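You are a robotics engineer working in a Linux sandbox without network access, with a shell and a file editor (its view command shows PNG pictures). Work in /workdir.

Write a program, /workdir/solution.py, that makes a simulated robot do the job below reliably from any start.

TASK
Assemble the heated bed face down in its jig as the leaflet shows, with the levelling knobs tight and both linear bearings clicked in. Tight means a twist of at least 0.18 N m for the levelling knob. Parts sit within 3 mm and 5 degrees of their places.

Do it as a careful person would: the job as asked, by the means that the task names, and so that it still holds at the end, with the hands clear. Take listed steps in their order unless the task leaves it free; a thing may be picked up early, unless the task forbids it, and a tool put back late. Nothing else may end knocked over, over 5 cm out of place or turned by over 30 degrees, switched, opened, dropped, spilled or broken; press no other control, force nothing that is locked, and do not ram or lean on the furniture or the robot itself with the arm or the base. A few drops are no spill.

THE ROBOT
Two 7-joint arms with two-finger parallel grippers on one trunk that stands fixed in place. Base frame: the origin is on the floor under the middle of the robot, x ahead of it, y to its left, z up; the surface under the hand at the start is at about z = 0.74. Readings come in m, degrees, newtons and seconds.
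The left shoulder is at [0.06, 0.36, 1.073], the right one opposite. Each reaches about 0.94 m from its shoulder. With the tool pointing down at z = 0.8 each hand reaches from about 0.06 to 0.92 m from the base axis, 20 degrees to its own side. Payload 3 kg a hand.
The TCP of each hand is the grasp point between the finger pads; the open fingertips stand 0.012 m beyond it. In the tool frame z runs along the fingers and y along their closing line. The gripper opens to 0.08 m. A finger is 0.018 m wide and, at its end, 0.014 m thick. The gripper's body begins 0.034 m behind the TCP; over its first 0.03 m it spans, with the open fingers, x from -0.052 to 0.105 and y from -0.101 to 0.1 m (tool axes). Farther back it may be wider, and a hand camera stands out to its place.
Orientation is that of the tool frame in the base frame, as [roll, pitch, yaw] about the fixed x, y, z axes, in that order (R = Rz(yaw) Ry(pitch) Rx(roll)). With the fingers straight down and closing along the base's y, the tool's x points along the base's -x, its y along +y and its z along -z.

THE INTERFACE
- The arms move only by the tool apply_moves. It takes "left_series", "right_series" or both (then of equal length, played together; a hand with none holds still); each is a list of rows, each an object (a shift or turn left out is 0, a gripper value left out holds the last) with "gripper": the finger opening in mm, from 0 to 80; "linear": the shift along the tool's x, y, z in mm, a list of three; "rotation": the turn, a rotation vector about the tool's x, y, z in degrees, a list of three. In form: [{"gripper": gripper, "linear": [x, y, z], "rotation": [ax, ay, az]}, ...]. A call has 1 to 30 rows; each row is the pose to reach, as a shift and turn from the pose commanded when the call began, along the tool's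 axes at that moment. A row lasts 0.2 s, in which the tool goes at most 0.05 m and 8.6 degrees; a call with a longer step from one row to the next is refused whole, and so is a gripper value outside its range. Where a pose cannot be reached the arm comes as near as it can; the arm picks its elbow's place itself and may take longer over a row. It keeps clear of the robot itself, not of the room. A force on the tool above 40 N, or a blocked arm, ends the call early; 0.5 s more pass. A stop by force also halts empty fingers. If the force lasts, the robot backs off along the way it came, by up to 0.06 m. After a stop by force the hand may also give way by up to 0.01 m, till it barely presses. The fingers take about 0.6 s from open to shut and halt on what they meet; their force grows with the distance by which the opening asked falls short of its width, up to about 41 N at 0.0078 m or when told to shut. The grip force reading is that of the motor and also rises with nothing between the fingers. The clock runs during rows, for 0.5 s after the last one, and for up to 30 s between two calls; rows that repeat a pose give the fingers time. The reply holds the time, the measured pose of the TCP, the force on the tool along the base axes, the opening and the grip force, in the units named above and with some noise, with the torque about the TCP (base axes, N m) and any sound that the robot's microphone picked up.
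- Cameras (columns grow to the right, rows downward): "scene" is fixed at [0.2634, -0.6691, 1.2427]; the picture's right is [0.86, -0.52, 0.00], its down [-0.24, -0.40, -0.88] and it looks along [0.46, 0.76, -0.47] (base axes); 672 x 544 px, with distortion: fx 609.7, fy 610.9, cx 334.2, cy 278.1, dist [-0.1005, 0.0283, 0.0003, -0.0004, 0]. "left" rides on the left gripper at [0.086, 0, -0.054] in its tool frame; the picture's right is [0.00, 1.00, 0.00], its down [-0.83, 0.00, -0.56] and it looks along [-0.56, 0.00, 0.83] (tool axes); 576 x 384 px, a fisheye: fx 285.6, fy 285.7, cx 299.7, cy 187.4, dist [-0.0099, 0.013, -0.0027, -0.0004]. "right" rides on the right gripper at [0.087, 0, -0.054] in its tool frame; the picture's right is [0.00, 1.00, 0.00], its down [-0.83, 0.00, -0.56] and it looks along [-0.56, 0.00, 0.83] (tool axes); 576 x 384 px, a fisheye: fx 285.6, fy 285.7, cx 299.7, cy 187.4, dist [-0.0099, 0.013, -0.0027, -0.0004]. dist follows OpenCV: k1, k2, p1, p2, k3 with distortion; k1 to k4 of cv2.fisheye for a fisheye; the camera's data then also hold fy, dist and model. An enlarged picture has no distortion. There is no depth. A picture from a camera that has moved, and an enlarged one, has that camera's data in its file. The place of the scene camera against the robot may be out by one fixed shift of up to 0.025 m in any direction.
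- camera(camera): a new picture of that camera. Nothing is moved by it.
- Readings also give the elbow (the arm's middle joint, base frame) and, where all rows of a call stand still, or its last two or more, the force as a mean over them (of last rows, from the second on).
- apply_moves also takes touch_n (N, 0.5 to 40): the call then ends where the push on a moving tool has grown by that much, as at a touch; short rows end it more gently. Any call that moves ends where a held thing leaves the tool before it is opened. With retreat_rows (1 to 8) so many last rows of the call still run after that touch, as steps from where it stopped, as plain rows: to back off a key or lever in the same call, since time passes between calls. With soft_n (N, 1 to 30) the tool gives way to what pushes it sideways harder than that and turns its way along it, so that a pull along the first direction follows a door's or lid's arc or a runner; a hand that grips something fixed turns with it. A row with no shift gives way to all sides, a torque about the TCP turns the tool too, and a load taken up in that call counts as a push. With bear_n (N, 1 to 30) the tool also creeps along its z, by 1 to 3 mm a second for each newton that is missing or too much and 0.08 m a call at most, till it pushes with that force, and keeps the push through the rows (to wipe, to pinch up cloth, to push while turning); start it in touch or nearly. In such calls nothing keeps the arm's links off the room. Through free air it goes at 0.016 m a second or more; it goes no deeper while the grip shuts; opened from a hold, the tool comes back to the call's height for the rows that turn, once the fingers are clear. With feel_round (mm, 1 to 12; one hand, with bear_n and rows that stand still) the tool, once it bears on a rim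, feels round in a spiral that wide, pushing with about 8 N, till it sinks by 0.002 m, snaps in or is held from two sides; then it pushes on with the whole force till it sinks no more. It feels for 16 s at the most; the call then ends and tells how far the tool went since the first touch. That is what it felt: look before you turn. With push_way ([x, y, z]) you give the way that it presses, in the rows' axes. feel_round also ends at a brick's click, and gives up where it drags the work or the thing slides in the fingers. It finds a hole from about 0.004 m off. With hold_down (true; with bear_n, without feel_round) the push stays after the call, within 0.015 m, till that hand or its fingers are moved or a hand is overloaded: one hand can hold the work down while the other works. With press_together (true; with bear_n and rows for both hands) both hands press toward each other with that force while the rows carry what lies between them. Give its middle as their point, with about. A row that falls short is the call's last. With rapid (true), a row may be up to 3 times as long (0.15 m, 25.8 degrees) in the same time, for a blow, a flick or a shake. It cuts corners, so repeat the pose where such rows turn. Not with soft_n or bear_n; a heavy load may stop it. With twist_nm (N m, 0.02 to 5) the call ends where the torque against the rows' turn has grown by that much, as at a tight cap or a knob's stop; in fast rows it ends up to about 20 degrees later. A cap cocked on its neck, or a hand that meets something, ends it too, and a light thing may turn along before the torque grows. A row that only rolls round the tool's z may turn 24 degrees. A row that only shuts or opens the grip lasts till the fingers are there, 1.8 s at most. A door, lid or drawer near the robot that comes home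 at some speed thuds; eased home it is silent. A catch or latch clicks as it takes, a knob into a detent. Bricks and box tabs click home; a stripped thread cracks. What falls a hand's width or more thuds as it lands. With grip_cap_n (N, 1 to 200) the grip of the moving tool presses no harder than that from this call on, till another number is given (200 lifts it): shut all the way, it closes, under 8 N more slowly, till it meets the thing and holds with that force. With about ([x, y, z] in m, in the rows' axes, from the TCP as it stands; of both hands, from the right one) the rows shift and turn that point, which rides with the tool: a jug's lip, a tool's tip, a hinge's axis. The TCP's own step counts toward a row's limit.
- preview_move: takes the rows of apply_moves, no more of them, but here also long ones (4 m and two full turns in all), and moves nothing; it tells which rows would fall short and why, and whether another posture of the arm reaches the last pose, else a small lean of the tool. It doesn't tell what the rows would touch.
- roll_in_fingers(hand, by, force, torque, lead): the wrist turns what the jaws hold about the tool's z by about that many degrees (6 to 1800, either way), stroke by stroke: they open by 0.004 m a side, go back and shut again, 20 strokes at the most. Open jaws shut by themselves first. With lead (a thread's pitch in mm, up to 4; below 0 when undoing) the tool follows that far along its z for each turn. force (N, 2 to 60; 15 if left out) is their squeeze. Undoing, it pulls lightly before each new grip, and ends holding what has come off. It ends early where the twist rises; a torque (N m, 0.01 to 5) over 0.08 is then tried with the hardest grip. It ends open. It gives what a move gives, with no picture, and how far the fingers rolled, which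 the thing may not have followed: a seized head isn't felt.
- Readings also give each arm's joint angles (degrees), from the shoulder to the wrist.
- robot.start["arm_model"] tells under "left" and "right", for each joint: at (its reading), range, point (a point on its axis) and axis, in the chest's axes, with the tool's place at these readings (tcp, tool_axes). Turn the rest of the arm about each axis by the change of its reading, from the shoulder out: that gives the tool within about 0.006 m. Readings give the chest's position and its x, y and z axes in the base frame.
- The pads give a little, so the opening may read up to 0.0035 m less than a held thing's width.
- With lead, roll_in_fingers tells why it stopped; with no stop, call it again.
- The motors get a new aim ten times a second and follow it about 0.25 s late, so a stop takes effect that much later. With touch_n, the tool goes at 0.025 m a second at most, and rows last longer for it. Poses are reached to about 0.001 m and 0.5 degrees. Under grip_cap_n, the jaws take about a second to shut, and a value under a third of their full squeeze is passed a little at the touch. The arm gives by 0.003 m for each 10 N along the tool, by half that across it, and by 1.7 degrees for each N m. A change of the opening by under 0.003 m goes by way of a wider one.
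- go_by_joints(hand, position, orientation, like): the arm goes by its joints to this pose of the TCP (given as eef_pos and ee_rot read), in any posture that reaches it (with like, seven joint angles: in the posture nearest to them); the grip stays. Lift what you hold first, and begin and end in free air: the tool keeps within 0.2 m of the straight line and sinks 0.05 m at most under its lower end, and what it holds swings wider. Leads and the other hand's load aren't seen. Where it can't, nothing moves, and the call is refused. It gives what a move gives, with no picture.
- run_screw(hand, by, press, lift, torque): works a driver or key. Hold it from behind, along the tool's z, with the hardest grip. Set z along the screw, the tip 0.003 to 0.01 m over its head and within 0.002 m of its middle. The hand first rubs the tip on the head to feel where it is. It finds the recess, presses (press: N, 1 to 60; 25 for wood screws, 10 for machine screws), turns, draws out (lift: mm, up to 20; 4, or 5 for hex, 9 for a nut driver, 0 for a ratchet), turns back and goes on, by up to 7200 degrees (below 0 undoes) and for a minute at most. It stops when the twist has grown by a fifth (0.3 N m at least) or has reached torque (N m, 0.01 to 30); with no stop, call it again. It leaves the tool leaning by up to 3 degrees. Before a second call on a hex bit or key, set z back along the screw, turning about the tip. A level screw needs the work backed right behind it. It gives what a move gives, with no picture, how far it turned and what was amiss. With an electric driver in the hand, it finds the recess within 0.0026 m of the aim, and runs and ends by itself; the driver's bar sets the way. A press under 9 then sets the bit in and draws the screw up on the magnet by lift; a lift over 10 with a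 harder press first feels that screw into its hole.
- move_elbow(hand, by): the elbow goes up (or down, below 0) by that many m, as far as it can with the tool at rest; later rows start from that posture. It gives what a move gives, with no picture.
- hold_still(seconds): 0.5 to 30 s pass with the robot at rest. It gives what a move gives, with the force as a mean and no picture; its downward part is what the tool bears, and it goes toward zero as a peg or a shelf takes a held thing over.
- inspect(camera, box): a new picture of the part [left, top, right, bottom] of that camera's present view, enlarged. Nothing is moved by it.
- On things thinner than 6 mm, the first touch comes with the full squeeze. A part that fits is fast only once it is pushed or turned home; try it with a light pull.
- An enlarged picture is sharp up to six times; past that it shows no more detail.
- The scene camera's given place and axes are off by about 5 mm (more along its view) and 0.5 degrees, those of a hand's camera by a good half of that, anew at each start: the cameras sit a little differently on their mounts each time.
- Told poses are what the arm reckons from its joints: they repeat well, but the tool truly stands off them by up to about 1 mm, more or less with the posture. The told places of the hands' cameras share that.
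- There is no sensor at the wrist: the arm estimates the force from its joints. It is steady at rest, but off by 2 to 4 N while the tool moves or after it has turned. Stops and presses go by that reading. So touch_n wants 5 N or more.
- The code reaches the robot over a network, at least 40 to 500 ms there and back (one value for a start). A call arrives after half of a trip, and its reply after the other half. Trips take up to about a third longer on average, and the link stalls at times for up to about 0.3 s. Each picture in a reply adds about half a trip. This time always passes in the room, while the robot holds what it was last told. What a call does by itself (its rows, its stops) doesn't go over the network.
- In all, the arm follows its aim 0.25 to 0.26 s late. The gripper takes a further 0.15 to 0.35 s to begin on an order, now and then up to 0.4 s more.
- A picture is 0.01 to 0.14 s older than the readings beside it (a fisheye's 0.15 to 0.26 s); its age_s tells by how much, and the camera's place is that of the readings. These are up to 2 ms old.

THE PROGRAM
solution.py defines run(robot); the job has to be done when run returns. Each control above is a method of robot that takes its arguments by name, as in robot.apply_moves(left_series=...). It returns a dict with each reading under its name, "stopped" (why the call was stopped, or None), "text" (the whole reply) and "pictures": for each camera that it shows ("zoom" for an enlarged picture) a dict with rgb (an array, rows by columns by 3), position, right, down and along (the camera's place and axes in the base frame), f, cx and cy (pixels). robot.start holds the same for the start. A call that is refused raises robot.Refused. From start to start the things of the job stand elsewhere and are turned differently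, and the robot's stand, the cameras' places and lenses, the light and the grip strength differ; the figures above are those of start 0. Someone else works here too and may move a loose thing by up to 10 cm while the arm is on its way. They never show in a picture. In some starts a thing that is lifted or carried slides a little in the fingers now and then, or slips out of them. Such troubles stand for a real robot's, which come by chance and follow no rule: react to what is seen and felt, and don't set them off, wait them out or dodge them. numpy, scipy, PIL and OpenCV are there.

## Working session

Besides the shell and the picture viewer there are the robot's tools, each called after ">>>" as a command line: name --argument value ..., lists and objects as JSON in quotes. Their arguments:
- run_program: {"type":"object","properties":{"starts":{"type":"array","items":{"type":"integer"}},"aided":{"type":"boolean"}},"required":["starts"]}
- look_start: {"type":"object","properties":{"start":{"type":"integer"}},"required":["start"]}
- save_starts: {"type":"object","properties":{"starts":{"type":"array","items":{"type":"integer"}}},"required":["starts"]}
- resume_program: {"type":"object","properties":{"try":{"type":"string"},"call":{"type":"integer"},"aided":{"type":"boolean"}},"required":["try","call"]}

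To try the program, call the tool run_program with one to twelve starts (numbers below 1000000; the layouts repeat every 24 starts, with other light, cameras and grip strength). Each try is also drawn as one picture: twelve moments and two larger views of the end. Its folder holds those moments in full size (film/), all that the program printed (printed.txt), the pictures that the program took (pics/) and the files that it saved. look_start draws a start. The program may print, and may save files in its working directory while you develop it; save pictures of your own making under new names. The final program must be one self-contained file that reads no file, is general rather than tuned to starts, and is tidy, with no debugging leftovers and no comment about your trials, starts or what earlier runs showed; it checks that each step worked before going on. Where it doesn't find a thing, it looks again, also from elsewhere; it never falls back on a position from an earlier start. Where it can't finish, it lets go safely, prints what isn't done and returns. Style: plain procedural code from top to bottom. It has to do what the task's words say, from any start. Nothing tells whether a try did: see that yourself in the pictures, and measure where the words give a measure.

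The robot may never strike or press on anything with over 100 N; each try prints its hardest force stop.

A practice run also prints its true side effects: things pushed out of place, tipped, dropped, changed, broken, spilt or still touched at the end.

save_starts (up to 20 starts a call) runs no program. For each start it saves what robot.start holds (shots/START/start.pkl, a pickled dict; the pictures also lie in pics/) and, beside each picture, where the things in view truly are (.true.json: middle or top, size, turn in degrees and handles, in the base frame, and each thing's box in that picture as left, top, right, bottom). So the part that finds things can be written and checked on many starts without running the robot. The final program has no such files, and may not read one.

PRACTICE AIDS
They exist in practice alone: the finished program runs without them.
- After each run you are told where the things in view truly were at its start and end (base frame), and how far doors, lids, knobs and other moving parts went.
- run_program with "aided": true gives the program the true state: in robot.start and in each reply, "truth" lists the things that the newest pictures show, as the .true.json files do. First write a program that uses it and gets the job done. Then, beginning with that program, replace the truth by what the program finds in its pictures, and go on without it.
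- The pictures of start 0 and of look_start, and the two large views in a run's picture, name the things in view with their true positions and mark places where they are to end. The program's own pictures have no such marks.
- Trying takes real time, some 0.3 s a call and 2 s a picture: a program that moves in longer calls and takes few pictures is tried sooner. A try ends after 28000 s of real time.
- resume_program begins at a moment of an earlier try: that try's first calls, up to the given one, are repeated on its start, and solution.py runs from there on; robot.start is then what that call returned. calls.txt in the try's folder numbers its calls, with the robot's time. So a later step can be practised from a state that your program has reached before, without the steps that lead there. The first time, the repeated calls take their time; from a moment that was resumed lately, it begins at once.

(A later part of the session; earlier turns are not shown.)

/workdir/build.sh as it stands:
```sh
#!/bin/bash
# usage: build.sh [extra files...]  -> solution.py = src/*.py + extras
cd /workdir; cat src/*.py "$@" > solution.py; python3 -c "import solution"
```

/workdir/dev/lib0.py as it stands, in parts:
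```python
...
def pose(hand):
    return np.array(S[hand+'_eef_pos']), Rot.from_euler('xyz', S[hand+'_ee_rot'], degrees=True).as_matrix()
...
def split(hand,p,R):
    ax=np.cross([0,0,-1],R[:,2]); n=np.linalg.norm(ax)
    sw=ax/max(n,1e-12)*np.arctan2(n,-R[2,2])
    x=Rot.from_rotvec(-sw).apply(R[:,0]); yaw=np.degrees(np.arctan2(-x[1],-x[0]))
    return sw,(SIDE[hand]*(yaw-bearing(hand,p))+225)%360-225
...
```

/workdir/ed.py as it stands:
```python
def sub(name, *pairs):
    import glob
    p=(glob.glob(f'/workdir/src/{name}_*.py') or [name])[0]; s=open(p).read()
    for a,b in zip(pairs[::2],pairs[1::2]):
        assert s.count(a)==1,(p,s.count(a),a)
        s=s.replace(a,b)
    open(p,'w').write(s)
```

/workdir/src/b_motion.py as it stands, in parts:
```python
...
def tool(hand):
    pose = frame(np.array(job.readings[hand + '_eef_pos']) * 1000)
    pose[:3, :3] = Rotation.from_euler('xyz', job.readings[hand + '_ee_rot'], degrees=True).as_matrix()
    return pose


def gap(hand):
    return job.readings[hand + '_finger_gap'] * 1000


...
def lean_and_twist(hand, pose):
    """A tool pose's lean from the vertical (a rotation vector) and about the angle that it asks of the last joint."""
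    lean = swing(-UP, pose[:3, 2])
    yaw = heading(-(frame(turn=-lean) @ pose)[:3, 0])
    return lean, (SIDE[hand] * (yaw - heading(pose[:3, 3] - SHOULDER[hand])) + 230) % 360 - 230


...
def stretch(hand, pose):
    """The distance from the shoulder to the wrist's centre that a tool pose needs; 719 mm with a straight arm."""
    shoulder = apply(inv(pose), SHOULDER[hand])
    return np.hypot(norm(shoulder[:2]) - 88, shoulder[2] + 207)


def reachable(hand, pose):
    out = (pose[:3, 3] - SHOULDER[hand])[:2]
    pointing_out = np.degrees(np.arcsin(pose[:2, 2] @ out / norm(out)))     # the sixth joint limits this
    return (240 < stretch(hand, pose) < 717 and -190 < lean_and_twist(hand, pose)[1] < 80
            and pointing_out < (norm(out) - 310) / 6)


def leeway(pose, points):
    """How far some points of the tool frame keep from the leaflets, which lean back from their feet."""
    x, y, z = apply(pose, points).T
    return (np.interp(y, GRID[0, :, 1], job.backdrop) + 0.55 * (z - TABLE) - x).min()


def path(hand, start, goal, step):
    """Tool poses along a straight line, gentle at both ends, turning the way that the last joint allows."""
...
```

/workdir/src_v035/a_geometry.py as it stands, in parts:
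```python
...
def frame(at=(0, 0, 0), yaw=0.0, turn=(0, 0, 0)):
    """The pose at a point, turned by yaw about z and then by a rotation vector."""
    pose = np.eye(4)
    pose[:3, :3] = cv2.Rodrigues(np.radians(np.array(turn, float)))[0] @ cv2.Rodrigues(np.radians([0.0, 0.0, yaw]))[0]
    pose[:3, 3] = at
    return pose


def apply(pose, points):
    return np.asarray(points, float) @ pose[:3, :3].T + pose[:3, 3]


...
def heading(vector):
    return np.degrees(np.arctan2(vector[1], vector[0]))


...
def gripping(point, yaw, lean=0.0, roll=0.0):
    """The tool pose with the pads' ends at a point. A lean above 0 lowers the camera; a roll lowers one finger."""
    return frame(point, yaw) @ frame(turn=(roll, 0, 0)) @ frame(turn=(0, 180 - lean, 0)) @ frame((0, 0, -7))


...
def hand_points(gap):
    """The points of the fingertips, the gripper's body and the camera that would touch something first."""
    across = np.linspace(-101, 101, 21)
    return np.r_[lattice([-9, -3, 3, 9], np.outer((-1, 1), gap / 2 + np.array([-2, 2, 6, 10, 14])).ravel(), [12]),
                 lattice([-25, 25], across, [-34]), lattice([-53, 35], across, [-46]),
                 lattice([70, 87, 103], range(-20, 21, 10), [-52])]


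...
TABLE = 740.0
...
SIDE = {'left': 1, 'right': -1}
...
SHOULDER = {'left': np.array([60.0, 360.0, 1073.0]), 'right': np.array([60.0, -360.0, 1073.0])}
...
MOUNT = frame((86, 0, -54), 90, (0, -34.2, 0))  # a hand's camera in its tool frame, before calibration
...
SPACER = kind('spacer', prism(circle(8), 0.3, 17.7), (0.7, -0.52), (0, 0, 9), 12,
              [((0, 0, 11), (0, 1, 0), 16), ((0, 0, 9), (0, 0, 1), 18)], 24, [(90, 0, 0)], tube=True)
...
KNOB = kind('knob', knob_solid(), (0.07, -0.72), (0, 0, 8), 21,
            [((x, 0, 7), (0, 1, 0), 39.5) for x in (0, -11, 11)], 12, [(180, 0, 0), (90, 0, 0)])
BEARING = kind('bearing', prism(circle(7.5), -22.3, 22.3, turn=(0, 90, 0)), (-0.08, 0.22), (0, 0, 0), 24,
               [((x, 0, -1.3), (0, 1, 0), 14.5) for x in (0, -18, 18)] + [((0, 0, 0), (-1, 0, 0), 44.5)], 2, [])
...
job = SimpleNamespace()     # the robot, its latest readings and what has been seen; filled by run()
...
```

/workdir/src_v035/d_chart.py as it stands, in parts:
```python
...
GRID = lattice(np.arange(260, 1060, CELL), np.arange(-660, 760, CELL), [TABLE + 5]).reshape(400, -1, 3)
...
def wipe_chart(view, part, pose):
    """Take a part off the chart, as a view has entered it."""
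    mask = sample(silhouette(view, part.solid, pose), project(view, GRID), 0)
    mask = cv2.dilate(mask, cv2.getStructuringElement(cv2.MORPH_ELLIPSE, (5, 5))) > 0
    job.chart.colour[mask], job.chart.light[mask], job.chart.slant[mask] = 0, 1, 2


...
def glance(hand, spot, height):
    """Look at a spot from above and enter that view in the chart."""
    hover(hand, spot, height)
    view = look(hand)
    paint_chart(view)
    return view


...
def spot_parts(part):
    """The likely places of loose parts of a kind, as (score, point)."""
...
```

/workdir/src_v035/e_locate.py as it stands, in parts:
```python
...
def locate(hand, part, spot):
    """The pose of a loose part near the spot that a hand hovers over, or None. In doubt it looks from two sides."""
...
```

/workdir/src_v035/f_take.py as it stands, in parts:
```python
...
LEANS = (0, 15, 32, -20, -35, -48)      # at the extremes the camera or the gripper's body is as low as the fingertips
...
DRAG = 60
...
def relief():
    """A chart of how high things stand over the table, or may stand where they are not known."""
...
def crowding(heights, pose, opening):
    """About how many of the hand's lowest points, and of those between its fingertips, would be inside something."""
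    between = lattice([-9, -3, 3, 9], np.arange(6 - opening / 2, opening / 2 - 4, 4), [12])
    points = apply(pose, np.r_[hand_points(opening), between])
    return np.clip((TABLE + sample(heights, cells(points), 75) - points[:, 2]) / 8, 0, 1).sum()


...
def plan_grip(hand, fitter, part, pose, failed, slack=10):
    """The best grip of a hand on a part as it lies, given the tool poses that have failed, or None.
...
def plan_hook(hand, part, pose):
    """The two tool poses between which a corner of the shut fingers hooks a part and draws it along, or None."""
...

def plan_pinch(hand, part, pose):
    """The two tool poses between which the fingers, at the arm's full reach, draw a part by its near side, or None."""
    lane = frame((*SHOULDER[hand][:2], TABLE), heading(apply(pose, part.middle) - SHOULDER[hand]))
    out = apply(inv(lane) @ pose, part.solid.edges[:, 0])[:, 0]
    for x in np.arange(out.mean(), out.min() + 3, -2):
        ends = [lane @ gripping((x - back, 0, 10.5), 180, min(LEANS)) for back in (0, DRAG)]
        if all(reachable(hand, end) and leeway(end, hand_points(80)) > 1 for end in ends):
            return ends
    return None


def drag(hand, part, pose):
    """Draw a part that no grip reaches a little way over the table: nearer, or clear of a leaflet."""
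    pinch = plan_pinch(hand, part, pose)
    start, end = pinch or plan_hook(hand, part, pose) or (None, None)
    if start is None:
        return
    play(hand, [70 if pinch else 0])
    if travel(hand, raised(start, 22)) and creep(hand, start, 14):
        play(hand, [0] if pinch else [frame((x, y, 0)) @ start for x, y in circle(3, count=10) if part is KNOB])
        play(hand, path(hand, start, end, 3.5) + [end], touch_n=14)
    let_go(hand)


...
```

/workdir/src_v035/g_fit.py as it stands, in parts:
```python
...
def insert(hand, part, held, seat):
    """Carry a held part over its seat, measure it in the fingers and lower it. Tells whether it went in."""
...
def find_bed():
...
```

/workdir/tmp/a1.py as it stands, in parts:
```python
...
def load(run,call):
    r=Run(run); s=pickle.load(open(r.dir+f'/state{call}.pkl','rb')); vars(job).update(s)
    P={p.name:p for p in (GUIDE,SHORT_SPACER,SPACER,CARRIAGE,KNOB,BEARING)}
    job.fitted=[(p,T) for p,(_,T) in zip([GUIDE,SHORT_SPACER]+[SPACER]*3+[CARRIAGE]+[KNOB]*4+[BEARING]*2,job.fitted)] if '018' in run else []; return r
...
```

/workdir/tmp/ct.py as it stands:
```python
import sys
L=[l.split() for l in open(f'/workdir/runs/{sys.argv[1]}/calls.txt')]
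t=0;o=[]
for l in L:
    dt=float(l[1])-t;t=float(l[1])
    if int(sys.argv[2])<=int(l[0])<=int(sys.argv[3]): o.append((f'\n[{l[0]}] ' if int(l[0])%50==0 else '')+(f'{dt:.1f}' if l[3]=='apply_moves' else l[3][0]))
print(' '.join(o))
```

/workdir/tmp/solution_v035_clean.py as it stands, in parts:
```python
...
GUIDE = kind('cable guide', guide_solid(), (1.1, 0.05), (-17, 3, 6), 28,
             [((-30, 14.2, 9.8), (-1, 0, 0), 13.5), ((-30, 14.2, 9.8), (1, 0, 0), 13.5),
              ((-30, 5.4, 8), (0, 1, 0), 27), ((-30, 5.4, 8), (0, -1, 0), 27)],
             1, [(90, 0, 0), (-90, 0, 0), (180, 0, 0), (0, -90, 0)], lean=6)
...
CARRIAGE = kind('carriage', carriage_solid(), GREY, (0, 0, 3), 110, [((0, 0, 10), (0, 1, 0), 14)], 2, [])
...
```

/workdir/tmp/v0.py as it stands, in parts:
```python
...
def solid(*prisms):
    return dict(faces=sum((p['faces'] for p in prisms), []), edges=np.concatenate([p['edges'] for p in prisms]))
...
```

View /workdir/tmp/m1.png

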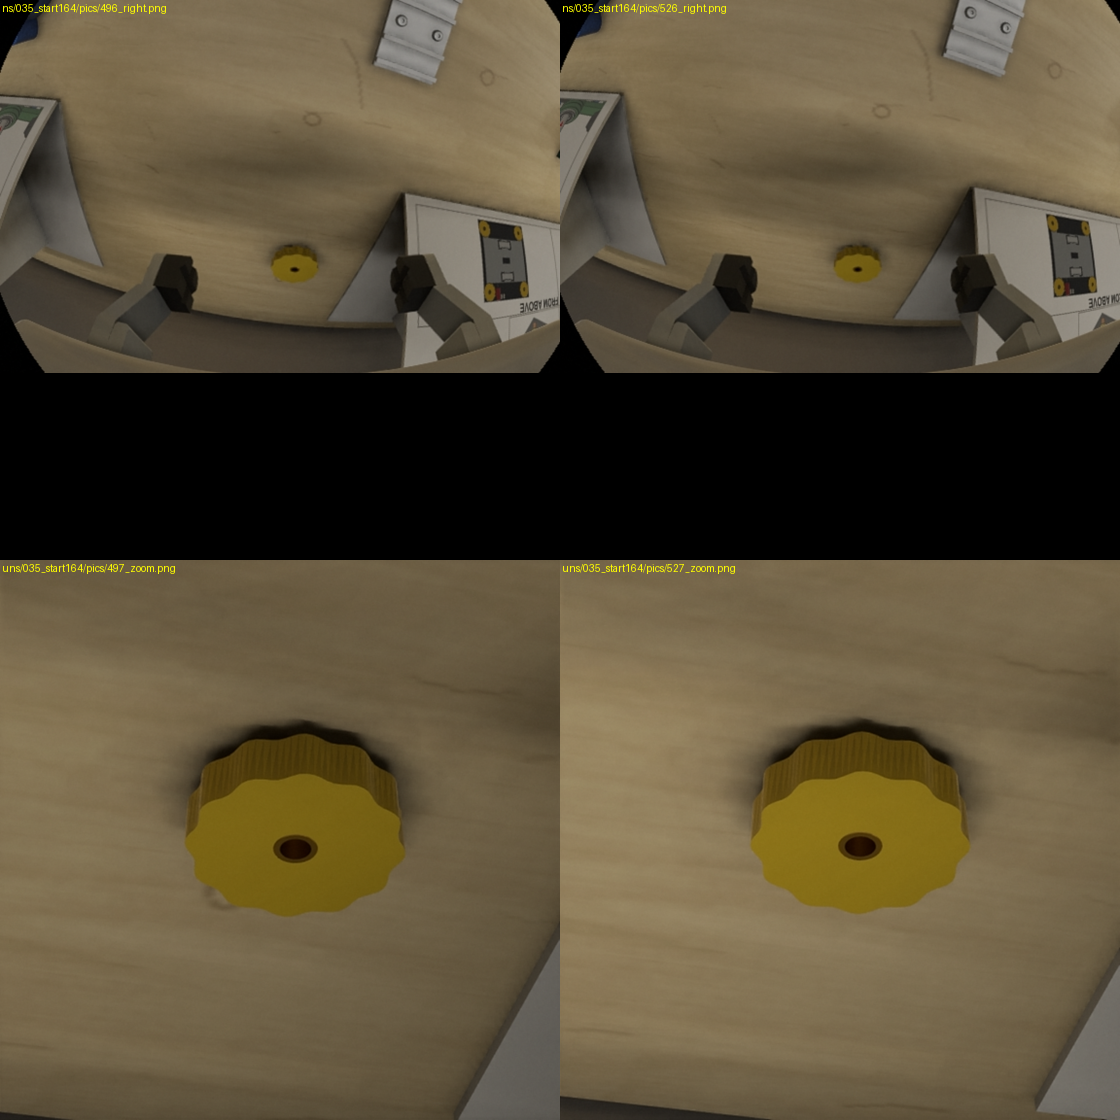

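```bash
cd /workdir && cat > tmp/rk.py <<'E'
import sys; sys.path.insert(0,'/workdir')
from off import *
import time
for st,kn in (('032_start140/state486',(922,-180)),('026_start84/'+sorted(glob.glob('/workdir/runs/026_start84/state[45]*'))[-1].split('/')[-1][:-4],(924,-245))):
    vars(job).update(pickle.load(open(f'/workdir/runs/{st}.pkl','rb')))
    ys=GRID[0,:,1]; b=job.backdrop
    print([(int(ys[i]),int(b[i]),int(b[i+1])) for i in range(len(b)-1) if abs(b[i+1]-b[i])>15])
    h='right'; lane=frame((*SHOULDER[h][:2],TABLE),heading(np.r_[kn,0]-SHOULDER[h])); D=norm(np.array(kn)-SHOULDER[h][:2]); print('D',D)
    for lean,yaws in ((-48,range(150,200,10)),(-40,range(160,200,10)),(32,range(-20,50,10)),(36,range(-20,50,10))):
        row=[]
        for yaw in yaws:
            r=[x for x in np.arange(900,780,-2.) if reachable(h,lane@gripping((x,0,10.5),yaw,lean))]
            l=[x for x in np.arange(900,780,-2.) if leeway(lane@gripping((x,0,10.5),yaw,lean),hand_points(60))>1]
            row.append(f'{yaw}:{r[0] if r else 0:.0f}/{l[0] if l else 0:.0f}')
        print(lean,'low',apply(gripping((0,0,10.5),0,lean),hand_points(60))[:,2].min().round(1),apply(gripping((0,0,10.5),0,lean),hand_points(60))[-15:,2].min().round(1),*row)
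    for d in (-5,0,5,10):
        t=time.time();p=lane@frame((D+d,0,0)); e=plan_hook(h,KNOB,p)
        print(d,None if e is None else (stretch(h,e[0]).round(1),leeway(e[0],hand_points(0)).round(1),lean_and_twist(h,e[0])), plan_pinch(h,KNOB,p) is not None, plan_grip(h,'left',KNOB,p,[]) is not None)
E
python3 tmp/rk.py; python3 tmp/ct.py 035_start156 400 600 | grep -o "c i [0-9. ]*" | head; grep -n -E "plan_grip|plan_pinch|pick\(" runs/029_start108/trace.txt | grep -i "knob, \[ 92" | cut -c1-260
```

```text
[(-372, 822, 848), (-370, 848, 948), (-350, 972, 988), (-346, 1002, 1018), (-122, 1058, 832), (310, 836, 1046), (608, 1058, 1000)]
D 880.592982029723
-48 low 0.5 102.0 150:884/796 160:890/814 170:890/830 180:890/844 190:0/858
-40 low 0.9 100.7 160:884/808 170:888/826 180:888/840 190:0/852
32 low 1.5 6.0 -20:874/798 -10:878/814 0:880/830 10:878/842 20:874/854 30:870/868 40:860/886
36 low -2.3 -2.3 -20:880/804 -10:884/820 0:884/836 10:884/848 20:880/860 30:874/876 40:866/890
-5 (np.float64(713.0), np.float64(4.6), (array([ 15.79, -35.9 ,   0.  ]), np.float64(-52.225368295225394))) False True
0 None False True
5 None False False
10 None False False
[(-424, 816, 1032), (-422, 1032, 1058), (-196, 1046, 1014), (-194, 1014, 972), (-192, 972, 944), (-188, 934, 902), (-186, 902, 844), (248, 834, 852), (250, 852, 892), (268, 918, 962), (272, 966, 1058), (608, 1058, 998), (678, 964, 894)]
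D 871.6197565452495
-48 low 0.5 102.0 150:884/784 160:890/802 170:890/820 180:890/834 190:0/848
-40 low 0.9 100.7 160:884/796 170:888/814 180:888/828 190:0/842
32 low 1.5 6.0 -20:874/786 -10:878/804 0:880/820 10:878/830 20:874/844 30:870/858 40:860/874
36 low -2.3 -2.3 -20:880/792 -10:884/810 0:884/824 10:884/836 20:880/850 30:874/864 40:866/880
-5 (np.float64(710.8), np.float64(14.1), (array([ 17.95, -32.54,   0.  ]), np.float64(-56.06374708566085))) False True
0 (np.float64(715.6), np.float64(7.9), (array([ 17.95, -32.54,   0.  ]), np.float64(-56.062184929289344))) False False
5 (np.float64(717.4), np.float64(1.6), (array([ 13.02, -33.81,   0.  ]), np.float64(-66.00166492047273))) False False
10 None False False
c i 
c i 3.4 
c i 3.1 
c i 3.7 
664:  > plan_grip(right, left, knob, [ 924.3 -244.8  740.1]y13t1, ()) -> pose=[ 913.5 -255.   755.9]y-137t148 held=[-4.2 -0.1 21.3]y180t149 opening=49.50 ready=False
```

```bash
cd /workdir && python3 - <<'E'
from ed import sub
s=open('src/f_take.py').read()
old=s[s.index('def plan_pinch'):s.index('def drag(')]
sub('f', old, '''def plan_pinch(hand, part, pose):
    """The two tool poses between which the fingers, at the arm's full reach, draw a part by its near side, or None."""
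    heights, middle, options = relief(), apply(pose, part.middle), []
    for veer, (yaw, lean) in product(range(-45, 46, 3), ((180, min(LEANS)), (0, max(LEANS)))):
        lane = frame((*middle[:2], TABLE), heading(middle - SHOULDER[hand]) + veer)
        out = apply(inv(lane) @ pose, part.solid.edges[:, 0])[:, 0]
        for x in np.arange(out.mean(), out.min() + 2.5, -1):
            ends = [lane @ gripping((x - back, 0, 10.5), yaw, lean) for back in (0, DRAG)]
            if all(reachable(hand, end) and leeway(end, hand_points(70)) > 1 for end in ends):
                options.append((sum(crowding(heights, end, 70) for end in ends) + abs(veer) / 15 - x, ends))
                break
    return min(options, key=itemgetter(0))[1] if options else None


''')
E
cat > tmp/rk2.py <<'E'
import sys; sys.path.insert(0,'/workdir')
from off import *
import time
for run,part,kn in (('032_start140',KNOB,(916,-177)),('026_start92',KNOB,(916,-177)),('029_start116',KNOB,(916,-177)),('026_start84',KNOB,(924,-245)),('026_start90',BEARING,(899,-115)),('030_start125',SPACER,(908,-116))):
    vars(job).update(pickle.load(open(sorted(glob.glob(f'/workdir/runs/{run}/state[4-6]??.pkl'))[-1],'rb')))
    h='right'; lane=frame((*SHOULDER[h][:2],TABLE),heading(np.r_[kn,0]-SHOULDER[h])); D=norm(np.array(kn)-SHOULDER[h][:2]); row=[]
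    for d in (0,6,12):
        t=time.time();p=lane@frame((D+d,0,0)); e=plan_pinch(h,part,p)
        row.append(None if e is None else 'x%.0f tw%.0f'%(norm((apply(e[0],(0,0,7))-p[:3,3])[:2]),lean_and_twist(h,e[0])[1]))
    print(run,part.name,row,round(time.time()-t,1))
E
python3 tmp/rk2.py
cat > dev/p36.py <<'E'


def run(robot):
    np.set_printoptions(precision=1, suppress=True, linewidth=200)
    job.robot, job.readings, job.heard = robot, dict(robot.start), ''
    job.aim = {hand: tool(hand) for hand in SIDE}
    job.lens = {hand: robot.start['pictures'][hand] for hand in SIDE}
    job.wood = {hand: np.float32(np.median(job.lens[hand]['rgb'][20:200, 100:480], axis=(0, 1))) for hand in SIDE}
    job.mount = {hand: MOUNT for hand in SIDE}
    job.bed, job.backdrop, job.fitted, job.surveys = frame(), GRID[-1, :, 0], [], 0
    find_bed()
    h, inner = 'right', send
    def loud(control, **kw):
        r = inner(control, **kw)
        if control == 'apply_moves' and tool(h)[2, 3] < 800:
            print('  ', tool(h)[:3, 3], np.int32(r[h + '_force']), 'g%.0f' % gap(h), (r['stopped'] or '')[:25], 'OOR' * ('out of reach' in r['text']), end=';')
        return r
    globals()['send'] = loud
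    spot = max((s for sc, s in spot_parts(KNOB) if s[1] < 0 and sc > .3), key=lambda s: s[0])
    view = glance(h, spot, 104); pose = locate(h, KNOB, spot); wipe_chart(view, KNOB, pose)
    e = plan_pinch(h, KNOB, pose)
    print('at', pose[:3, 3], 'grip', plan_grip(h, 'left', KNOB, pose, []) is not None, 'pinch', e and 'x%.0f tw%.0f' % (norm((apply(e[0], (0, 0, 7)) - pose[:3, 3])[:2]), lean_and_twist(h, e[0])[1]))
    drag(h, KNOB, pose)
E
./build.sh dev/p36.py
```

```text
032_start140 knob ['x8 tw-30', 'x14 tw-31', None] 0.3
026_start92 knob ['x8 tw-30', 'x14 tw-31', None] 0.4
029_start116 knob ['x7 tw-30', 'x14 tw-31', None] 0.3
026_start84 knob ['x7 tw-33', 'x13 tw-34', None] 0.3
026_start90 bearing [None, None, None] 0.3
030_start125 spacer [None, None, None] 0.1
```

>>> run_program --starts '[164,140,116,92,132,156]' --aided true

```text
start 164: the program ran to its end; ended at 54 s after 34 calls; force stops 0; side effects: none; picture: runs/036_start164/film.png
truly, at the start (base frame, m): cable guide middle [0.636, -0.015, 0.747], turned -80.0 degrees; short silicone spacer middle [0.777, 0.143, 0.747], turned 174.0 degrees; silicone spacer middle [0.585, -0.107, 0.749], turned -111.0 degrees; silicone spacer middle [0.43, 0.038, 0.749], turned -60.0 degrees; silicone spacer middle [0.746, -0.079, 0.749], turned -35.0 degrees; bed carriage middle [0.533, 0.379, 0.749], turned -36.0 degrees; linear bearing middle [0.515, -0.066, 0.747], turned -88.0 degrees; linear bearing middle [0.59, -0.19, 0.747], turned -92.0 degrees; levelling knob middle [0.916, -0.177, 0.747], turned 127.0 degrees; levelling knob middle [0.574, -0.023, 0.747], turned 67.0 degrees; levelling knob middle [0.437, -0.163, 0.747], turned 159.0 degrees; levelling knob middle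 [0.704, 0.295, 0.747], turned 0.0 degrees; heated bed middle [0.655, 0.14, 0.758], turned -90.0 degrees; pinned planet carrier middle [0.58, -0.345, 0.755], turned -70.0 degrees; bare stepper motor middle [0.57, -0.455, 0.771], turned -86.0 degrees; ring gear housing middle [0.707, -0.418, 0.751], turned -78.0 degrees
truly, at the end (base frame, m): cable guide middle [0.636, -0.015, 0.747], turned -80.0 degrees; short silicone spacer middle [0.777, 0.143, 0.747], turned 174.0 degrees; silicone spacer middle [0.585, -0.107, 0.749], turned -111.0 degrees; silicone spacer middle [0.43, 0.038, 0.749], turned -60.0 degrees; silicone spacer middle [0.746, -0.079, 0.749], turned -35.0 degrees; bed carriage middle [0.533, 0.379, 0.749], turned -36.0 degrees; linear bearing middle [0.515, -0.066, 0.747], turned -88.0 degrees; linear bearing middle [0.59, -0.19, 0.747], turned -92.0 degrees; levelling knob middle [0.873, -0.219, 0.747], turned 127.0 degrees; levelling knob middle [0.574, -0.023, 0.747], turned 67.0 degrees; levelling knob middle [0.437, -0.163, 0.747], turned 159.0 degrees; levelling knob middle [0.704, 0.295, 0.747], turned 0.0 degrees; ring gear housing middle [0.707, -0.418, 0.751], turned -78.0 degrees; pinned planet carrier middle [0.58, -0.345, 0.755], turned -70.0 degrees; leaflet middle [0.924, 0.095, 0.873], turned -90.0 degrees; leaflet middle [0.899, -0.59, 0.873], turned -90.0 degrees
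at [ 919.5 -178.3  740.2] grip False pinch x11 tw-30
   [ 907.8 -187.8  778. ] [-1  0  0] g70  ;   [ 907.9 -187.7  756.1] [0 1 0] g70  ;   [ 908.  -188.   756.1] [0 0 0] g38  ;   [ 864.3 -228.2  756.2] [1 2 0] g38  ;   [ 864.2 -228.2  756.1] [1 2 0] g42  ;

start 140: the program ran to its end; ended at 55 s after 34 calls; force stops 0; side effects: none; picture: runs/036_start140/film.png
truly, at the start (base frame, m): cable guide middle [0.636, -0.015, 0.747], turned -80.0 degrees; short silicone spacer middle [0.777, 0.143, 0.747], turned 174.0 degrees; silicone spacer middle [0.585, -0.107, 0.749], turned -111.0 degrees; silicone spacer middle [0.43, 0.038, 0.749], turned -60.0 degrees; silicone spacer middle [0.746, -0.079, 0.749], turned -35.0 degrees; bed carriage middle [0.533, 0.379, 0.749], turned -36.0 degrees; linear bearing middle [0.515, -0.066, 0.747], turned -88.0 degrees; linear bearing middle [0.59, -0.19, 0.747], turned -92.0 degrees; levelling knob middle [0.916, -0.177, 0.747], turned 127.0 degrees; levelling knob middle [0.574, -0.023, 0.747], turned 67.0 degrees; levelling knob middle [0.437, -0.163, 0.747], turned 159.0 degrees; levelling knob middle [0.704, 0.295, 0.747], turned 0.0 degrees; pinned planet carrier middle [0.58, -0.345, 0.755], turned -70.0 degrees; bare stepper motor middle [0.57, -0.455, 0.771], turned -86.0 degrees; ring gear housing middle [0.707, -0.418, 0.751], turned -78.0 degrees; heated bed middle [0.655, 0.14, 0.758], turned -90.0 degrees
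truly, at the end (base frame, m): cable guide middle [0.636, -0.015, 0.747], turned -80.0 degrees; short silicone spacer middle [0.777, 0.143, 0.747], turned 174.0 degrees; silicone spacer middle [0.585, -0.107, 0.749], turned -111.0 degrees; silicone spacer middle [0.43, 0.038, 0.749], turned -60.0 degrees; silicone spacer middle [0.746, -0.079, 0.749], turned -35.0 degrees; bed carriage middle [0.533, 0.379, 0.749], turned -36.0 degrees; linear bearing middle [0.515, -0.066, 0.747], turned -88.0 degrees; linear bearing middle [0.59, -0.19, 0.747], turned -92.0 degrees; levelling knob middle [0.873, -0.217, 0.747], turned 124.0 degrees; levelling knob middle [0.574, -0.023, 0.747], turned 67.0 degrees; levelling knob middle [0.437, -0.163, 0.747], turned 159.0 degrees; levelling knob middle [0.704, 0.295, 0.747], turned 0.0 degrees; ring gear housing middle [0.707, -0.418, 0.751], turned -78.0 degrees; pinned planet carrier middle [0.58, -0.345, 0.755], turned -70.0 degrees; leaflet middle [0.924, 0.095, 0.873], turned -90.0 degrees; leaflet middle [0.899, -0.59, 0.873], turned -90.0 degrees
at [ 915.3 -177.   739.8] grip False pinch x8 tw-30
   [ 907.  -185.6  778.7] [1 0 1] g70  ;   [ 907.  -185.3  757.3] [0 0 1] g70  ;   [ 906.8 -185.3  756.9] [0 0 1] g38  ;   [ 862.9 -225.1  756.8] [1 0 0] g38  ;   [ 863.2 -225.6  757.1] [ 0  0 -1] g43  ;

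start 116: the program ran to its end; ended at 55 s after 34 calls; force stops 0; side effects: none; picture: runs/036_start116/film.png
truly, at the start (base frame, m): cable guide middle [0.636, -0.015, 0.747], turned -80.0 degrees; short silicone spacer middle [0.777, 0.143, 0.747], turned 173.0 degrees; silicone spacer middle [0.584, -0.107, 0.749], turned -111.0 degrees; silicone spacer middle [0.43, 0.038, 0.749], turned -60.0 degrees; silicone spacer middle [0.746, -0.079, 0.749], turned -35.0 degrees; bed carriage middle [0.533, 0.379, 0.749], turned -36.0 degrees; linear bearing middle [0.515, -0.066, 0.747], turned -88.0 degrees; linear bearing middle [0.59, -0.191, 0.747], turned -92.0 degrees; levelling knob middle [0.916, -0.178, 0.747], turned 127.0 degrees; levelling knob middle [0.574, -0.023, 0.747], turned 67.0 degrees; levelling knob middle [0.437, -0.163, 0.747], turned 159.0 degrees; levelling knob middle [0.704, 0.294, 0.747], turned 0.0 degrees; pinned planet carrier middle [0.58, -0.345, 0.755], turned -70.0 degrees; heated bed middle [0.655, 0.14, 0.758], turned -90.0 degrees; bare stepper motor middle [0.57, -0.455, 0.771], turned -86.0 degrees; ring gear housing middle [0.707, -0.419, 0.751], turned -78.0 degrees
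truly, at the end (base frame, m): cable guide middle [0.636, -0.015, 0.747], turned -80.0 degrees; short silicone spacer middle [0.777, 0.143, 0.747], turned 173.0 degrees; silicone spacer middle [0.584, -0.107, 0.749], turned -111.0 degrees; silicone spacer middle [0.43, 0.038, 0.749], turned -60.0 degrees; silicone spacer middle [0.746, -0.079, 0.749], turned -35.0 degrees; bed carriage middle [0.533, 0.379, 0.749], turned -36.0 degrees; linear bearing middle [0.515, -0.066, 0.747], turned -88.0 degrees; linear bearing middle [0.59, -0.191, 0.747], turned -92.0 degrees; levelling knob middle [0.873, -0.219, 0.747], turned 127.0 degrees; levelling knob middle [0.574, -0.023, 0.747], turned 67.0 degrees; levelling knob middle [0.437, -0.163, 0.747], turned 159.0 degrees; levelling knob middle [0.704, 0.294, 0.747], turned 0.0 degrees; ring gear housing middle [0.707, -0.419, 0.751], turned -78.0 degrees; pinned planet carrier middle [0.58, -0.345, 0.755], turned -70.0 degrees; leaflet middle [0.924, 0.095, 0.873], turned -90.0 degrees; leaflet middle [0.899, -0.59, 0.873], turned -90.0 degrees
at [ 917.4 -176.5  740.1] grip False pinch x9 tw-30
   [ 908.7 -185.7  778.5] [0 0 0] g70  ;   [ 908.1 -185.1  756. ] [1 0 0] g70  ;   [ 908.2 -184.9  756.1] [1 0 0] g38  ;   [ 864.4 -225.2  756.5] [0 0 0] g38  ;   [ 864.7 -225.5  756.3] [0 0 1] g42  ;

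start 92: the program ran to its end; ended at 51 s after 34 calls; force stops 0; side effects: none; picture: runs/036_start92/film.png
truly, at the start (base frame, m): cable guide middle [0.636, -0.015, 0.747], turned -80.0 degrees; short silicone spacer middle [0.777, 0.143, 0.747], turned 174.0 degrees; silicone spacer middle [0.585, -0.107, 0.749], turned -111.0 degrees; silicone spacer middle [0.43, 0.038, 0.749], turned -60.0 degrees; silicone spacer middle [0.746, -0.079, 0.749], turned -35.0 degrees; bed carriage middle [0.533, 0.379, 0.749], turned -36.0 degrees; linear bearing middle [0.515, -0.066, 0.747], turned -88.0 degrees; linear bearing middle [0.59, -0.19, 0.747], turned -92.0 degrees; levelling knob middle [0.916, -0.177, 0.747], turned 127.0 degrees; levelling knob middle [0.574, -0.023, 0.747], turned 67.0 degrees; levelling knob middle [0.437, -0.163, 0.747], turned 159.0 degrees; levelling knob middle [0.704, 0.295, 0.747], turned 0.0 degrees; heated bed middle [0.655, 0.14, 0.758], turned -90.0 degrees; pinned planet carrier middle [0.58, -0.345, 0.755], turned -70.0 degrees; ring gear housing middle [0.707, -0.418, 0.751], turned -78.0 degrees; bare stepper motor middle [0.57, -0.455, 0.771], turned -86.0 degrees
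truly, at the end (base frame, m): cable guide middle [0.636, -0.015, 0.747], turned -80.0 degrees; short silicone spacer middle [0.777, 0.143, 0.747], turned 174.0 degrees; silicone spacer middle [0.585, -0.107, 0.749], turned -111.0 degrees; silicone spacer middle [0.43, 0.038, 0.749], turned -60.0 degrees; silicone spacer middle [0.746, -0.079, 0.749], turned -35.0 degrees; bed carriage middle [0.533, 0.379, 0.749], turned -36.0 degrees; linear bearing middle [0.515, -0.066, 0.747], turned -88.0 degrees; linear bearing middle [0.59, -0.19, 0.747], turned -92.0 degrees; levelling knob middle [0.871, -0.217, 0.747], turned 127.0 degrees; levelling knob middle [0.574, -0.023, 0.747], turned 67.0 degrees; levelling knob middle [0.437, -0.163, 0.747], turned 159.0 degrees; levelling knob middle [0.704, 0.295, 0.747], turned 0.0 degrees; ring gear housing middle [0.707, -0.418, 0.751], turned -78.0 degrees; pinned planet carrier middle [0.58, -0.345, 0.755], turned -70.0 degrees; leaflet middle [0.924, 0.095, 0.873], turned -90.0 degrees; leaflet middle [0.899, -0.59, 0.873], turned -90.0 degrees
at [ 915.8 -177.6  739.8] grip False pinch x8 tw-30
   [ 906.8 -185.8  778.9] [ 0 -2  1] g70  ;   [ 907.3 -185.8  756.6] [0 0 0] g70  ;   [ 907.3 -185.8  756.4] [0 0 0] g38  ;   [ 862.6 -225.5  756.6] [0 1 0] g38  ;   [ 862.6 -225.5  756.6] [0 1 0] g43  ;

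start 132: the program ran to its end; ended at 62 s after 34 calls; force stops 0; side effects: none; picture: runs/036_start132/film.png
truly, at the start (base frame, m): cable guide middle [0.767, -0.076, 0.747], turned 126.0 degrees; short silicone spacer middle [0.473, 0.007, 0.747], turned 79.0 degrees; silicone spacer middle [0.789, 0.043, 0.749], turned -109.0 degrees; silicone spacer middle [0.689, -0.063, 0.749], turned -128.0 degrees; silicone spacer middle [0.55, -0.225, 0.749], turned 50.0 degrees; bed carriage middle [0.443, 0.241, 0.749], turned -1.0 degrees; linear bearing middle [0.641, -0.066, 0.747], turned -121.0 degrees; linear bearing middle [0.519, -0.277, 0.747], turned 56.0 degrees; levelling knob middle [0.518, -0.056, 0.747], turned -51.0 degrees; levelling knob middle [0.644, -0.185, 0.747], turned 76.0 degrees; levelling knob middle [0.924, -0.245, 0.747], turned 73.0 degrees; levelling knob middle [0.902, 0.311, 0.747], turned -123.0 degrees; heated bed middle [0.655, 0.09, 0.758], turned -90.0 degrees; pinned planet carrier middle [0.58, -0.395, 0.755], turned -70.0 degrees; bare stepper motor middle [0.57, -0.505, 0.771], turned -86.0 degrees; ring gear housing middle [0.707, -0.468, 0.751], turned -78.0 degrees
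truly, at the end (base frame, m): cable guide middle [0.767, -0.076, 0.747], turned 126.0 degrees; short silicone spacer middle [0.473, 0.007, 0.747], turned 79.0 degrees; silicone spacer middle [0.789, 0.043, 0.749], turned -109.0 degrees; silicone spacer middle [0.689, -0.063, 0.749], turned -128.0 degrees; silicone spacer middle [0.55, -0.225, 0.749], turned 50.0 degrees; bed carriage middle [0.443, 0.241, 0.749], turned -1.0 degrees; linear bearing middle [0.641, -0.066, 0.747], turned -121.0 degrees; linear bearing middle [0.519, -0.277, 0.747], turned 56.0 degrees; levelling knob middle [0.518, -0.056, 0.747], turned -51.0 degrees; levelling knob middle [0.644, -0.185, 0.747], turned 76.0 degrees; levelling knob middle [0.878, -0.284, 0.747], turned 73.0 degrees; levelling knob middle [0.902, 0.311, 0.747], turned -123.0 degrees; ring gear housing middle [0.707, -0.468, 0.751], turned -78.0 degrees; pinned planet carrier middle [0.58, -0.395, 0.755], turned -70.0 degrees; leaflet middle [0.927, 0.035, 0.873], turned -89.0 degrees; leaflet middle [0.899, -0.64, 0.873], turned -90.0 degrees
at [ 924.3 -243.7  739.9] grip True pinch x8 tw-33
   [ 915.5 -252.1  777.9] [0 3 0] g70  ;   [ 916.  -251.6  756.3] [-1 -1  0] g70  ;   [ 916.  -251.8  756.2] [-2 -1  0] g38  ;   [ 870.6 -291.   756.1] [2 0 0] g38  ;   [ 870.6 -291.   756.1] [2 0 0] g42  ;

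start 156: the program ran to its end; ended at 50 s after 34 calls; force stops 0; side effects: none; picture: runs/036_start156/film.png
truly, at the start (base frame, m): cable guide middle [0.767, -0.076, 0.747], turned 126.0 degrees; short silicone spacer middle [0.473, 0.007, 0.747], turned 79.0 degrees; silicone spacer middle [0.789, 0.043, 0.749], turned -109.0 degrees; silicone spacer middle [0.689, -0.063, 0.749], turned -128.0 degrees; silicone spacer middle [0.55, -0.225, 0.749], turned 50.0 degrees; bed carriage middle [0.443, 0.241, 0.749], turned -1.0 degrees; linear bearing middle [0.641, -0.066, 0.747], turned -121.0 degrees; linear bearing middle [0.519, -0.277, 0.747], turned 56.0 degrees; levelling knob middle [0.518, -0.056, 0.747], turned -51.0 degrees; levelling knob middle [0.644, -0.185, 0.747], turned 76.0 degrees; levelling knob middle [0.924, -0.245, 0.747], turned 73.0 degrees; levelling knob middle [0.902, 0.311, 0.747], turned -123.0 degrees; heated bed middle [0.655, 0.09, 0.758], turned -90.0 degrees; pinned planet carrier middle [0.58, -0.395, 0.755], turned -70.0 degrees; bare stepper motor middle [0.57, -0.505, 0.771], turned -86.0 degrees; ring gear housing middle [0.707, -0.468, 0.751], turned -78.0 degrees
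truly, at the end (base frame, m): cable guide middle [0.767, -0.076, 0.747], turned 126.0 degrees; short silicone spacer middle [0.473, 0.007, 0.747], turned 79.0 degrees; silicone spacer middle [0.789, 0.043, 0.749], turned -109.0 degrees; silicone spacer middle [0.689, -0.063, 0.749], turned -128.0 degrees; silicone spacer middle [0.55, -0.225, 0.749], turned 50.0 degrees; bed carriage middle [0.443, 0.241, 0.749], turned -1.0 degrees; linear bearing middle [0.641, -0.066, 0.747], turned -121.0 degrees; linear bearing middle [0.519, -0.277, 0.747], turned 56.0 degrees; levelling knob middle [0.518, -0.056, 0.747], turned -51.0 degrees; levelling knob middle [0.644, -0.185, 0.747], turned 76.0 degrees; levelling knob middle [0.878, -0.284, 0.747], turned 73.0 degrees; levelling knob middle [0.902, 0.311, 0.747], turned -123.0 degrees; ring gear housing middle [0.707, -0.468, 0.751], turned -78.0 degrees; pinned planet carrier middle [0.58, -0.395, 0.755], turned -70.0 degrees; leaflet middle [0.927, 0.035, 0.873], turned -89.0 degrees; leaflet middle [0.899, -0.64, 0.873], turned -90.0 degrees
at [ 924.3 -244.6  739.9] grip True pinch x8 tw-33
   [ 914.9 -252.6  778.8] [ 1 -1  0] g70  ;   [ 915.8 -252.3  756.1] [0 2 0] g70  ;   [ 915.8 -252.3  756.3] [-1  2 -1] g38  ;   [ 870.  -291.1  756.1] [ 1 -3  1] g38  ;   [ 869.9 -291.1  756.1] [ 1 -4  1] g42  ;
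```

```bash
cd /workdir && ./build.sh
```

```text
(no output)
```

```bash
cd /workdir && ./build.sh && awk 'length>120' solution.py; diff tmp/solution_v035_clean.py solution.py | head -40; cat > tmp/rk3.py <<'E'
import sys; sys.path.insert(0,'/workdir')
from off import *
for run,kn,yaw in (('032_start140',(873,-219),7),('026_start92',(871,-217),4),('026_start84',(878,-284),13)):
    vars(job).update(pickle.load(open(sorted(glob.glob(f'/workdir/runs/{run}/state[4-7]??.pkl'))[-1],'rb')))
    g=plan_grip('right','left',KNOB,frame((*kn,740),yaw),[])
    print(run, g and (g.pose[:3,3], round(stretch('right',g.pose)), round(leeway(g.pose,hand_points(50)))))
for part in (GUIDE,SPACER,BEARING,CARRIAGE):
    print(part.name, plan_pinch('right',part,frame((900,-290,740),20)) is not None)
E
python3 tmp/rk3.py; rm -rf src_v037; cp -r src src_v037; cp solution.py tmp/solution_v037_clean.py; tail -12 solution.py
```

```text
1024,1030c1024,1033
<     lane = frame((*SHOULDER[hand][:2], TABLE), heading(apply(pose, part.middle) - SHOULDER[hand]))
<     out = apply(inv(lane) @ pose, part.solid.edges[:, 0])[:, 0]
<     for x in np.arange(out.mean(), out.min() + 3, -2):
<         ends = [lane @ gripping((x - back, 0, 10.5), 180, min(LEANS)) for back in (0, DRAG)]
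<         if all(reachable(hand, end) and leeway(end, hand_points(80)) > 1 for end in ends):
<             return ends
<     return None
---
>     heights, middle, options = relief(), apply(pose, part.middle), []
>     for veer, (yaw, lean) in product(range(-45, 46, 3), ((180, min(LEANS)), (0, max(LEANS)))):
>         lane = frame((*middle[:2], TABLE), heading(middle - SHOULDER[hand]) + veer)
>         out = apply(inv(lane) @ pose, part.solid.edges[:, 0])[:, 0]
>         for x in np.arange(out.mean(), out.min() + 2.5, -1):
>             ends = [lane @ gripping((x - back, 0, 10.5), yaw, lean) for back in (0, DRAG)]
>             if all(reachable(hand, end) and leeway(end, hand_points(70)) > 1 for end in ends):
>                 options.append((sum(crowding(heights, end, 70) for end in ends) + abs(veer) / 15 - x, ends))
>                 break
>     return min(options, key=itemgetter(0))[1] if options else None
032_start140 (array([ 871.55, -220.09,  754.92]), 704, 28)
026_start92 (array([ 869.5 , -218.01,  754.92]), 701, 25)
026_start84 (array([ 876.67, -285.24,  754.92]), 705, 64)
cable guide True
spacer True
bearing True
carriage True
        align_camera(hand)
        for part, place in steps:
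            fit_part(part, place)
        measure_bed(hand)
        print('The heated bed is assembled.')
    except (Unfinished, robot.Refused) as reason:
        print(f'Stopped: {reason}. Not done:', ', '.join(part.name for part, _ in steps[len(job.fitted):]))
        for hand in SIDE:
            job.aim[hand] = tool(hand)
            put_down(hand)
    for hand in SIDE:
        park(hand)
```

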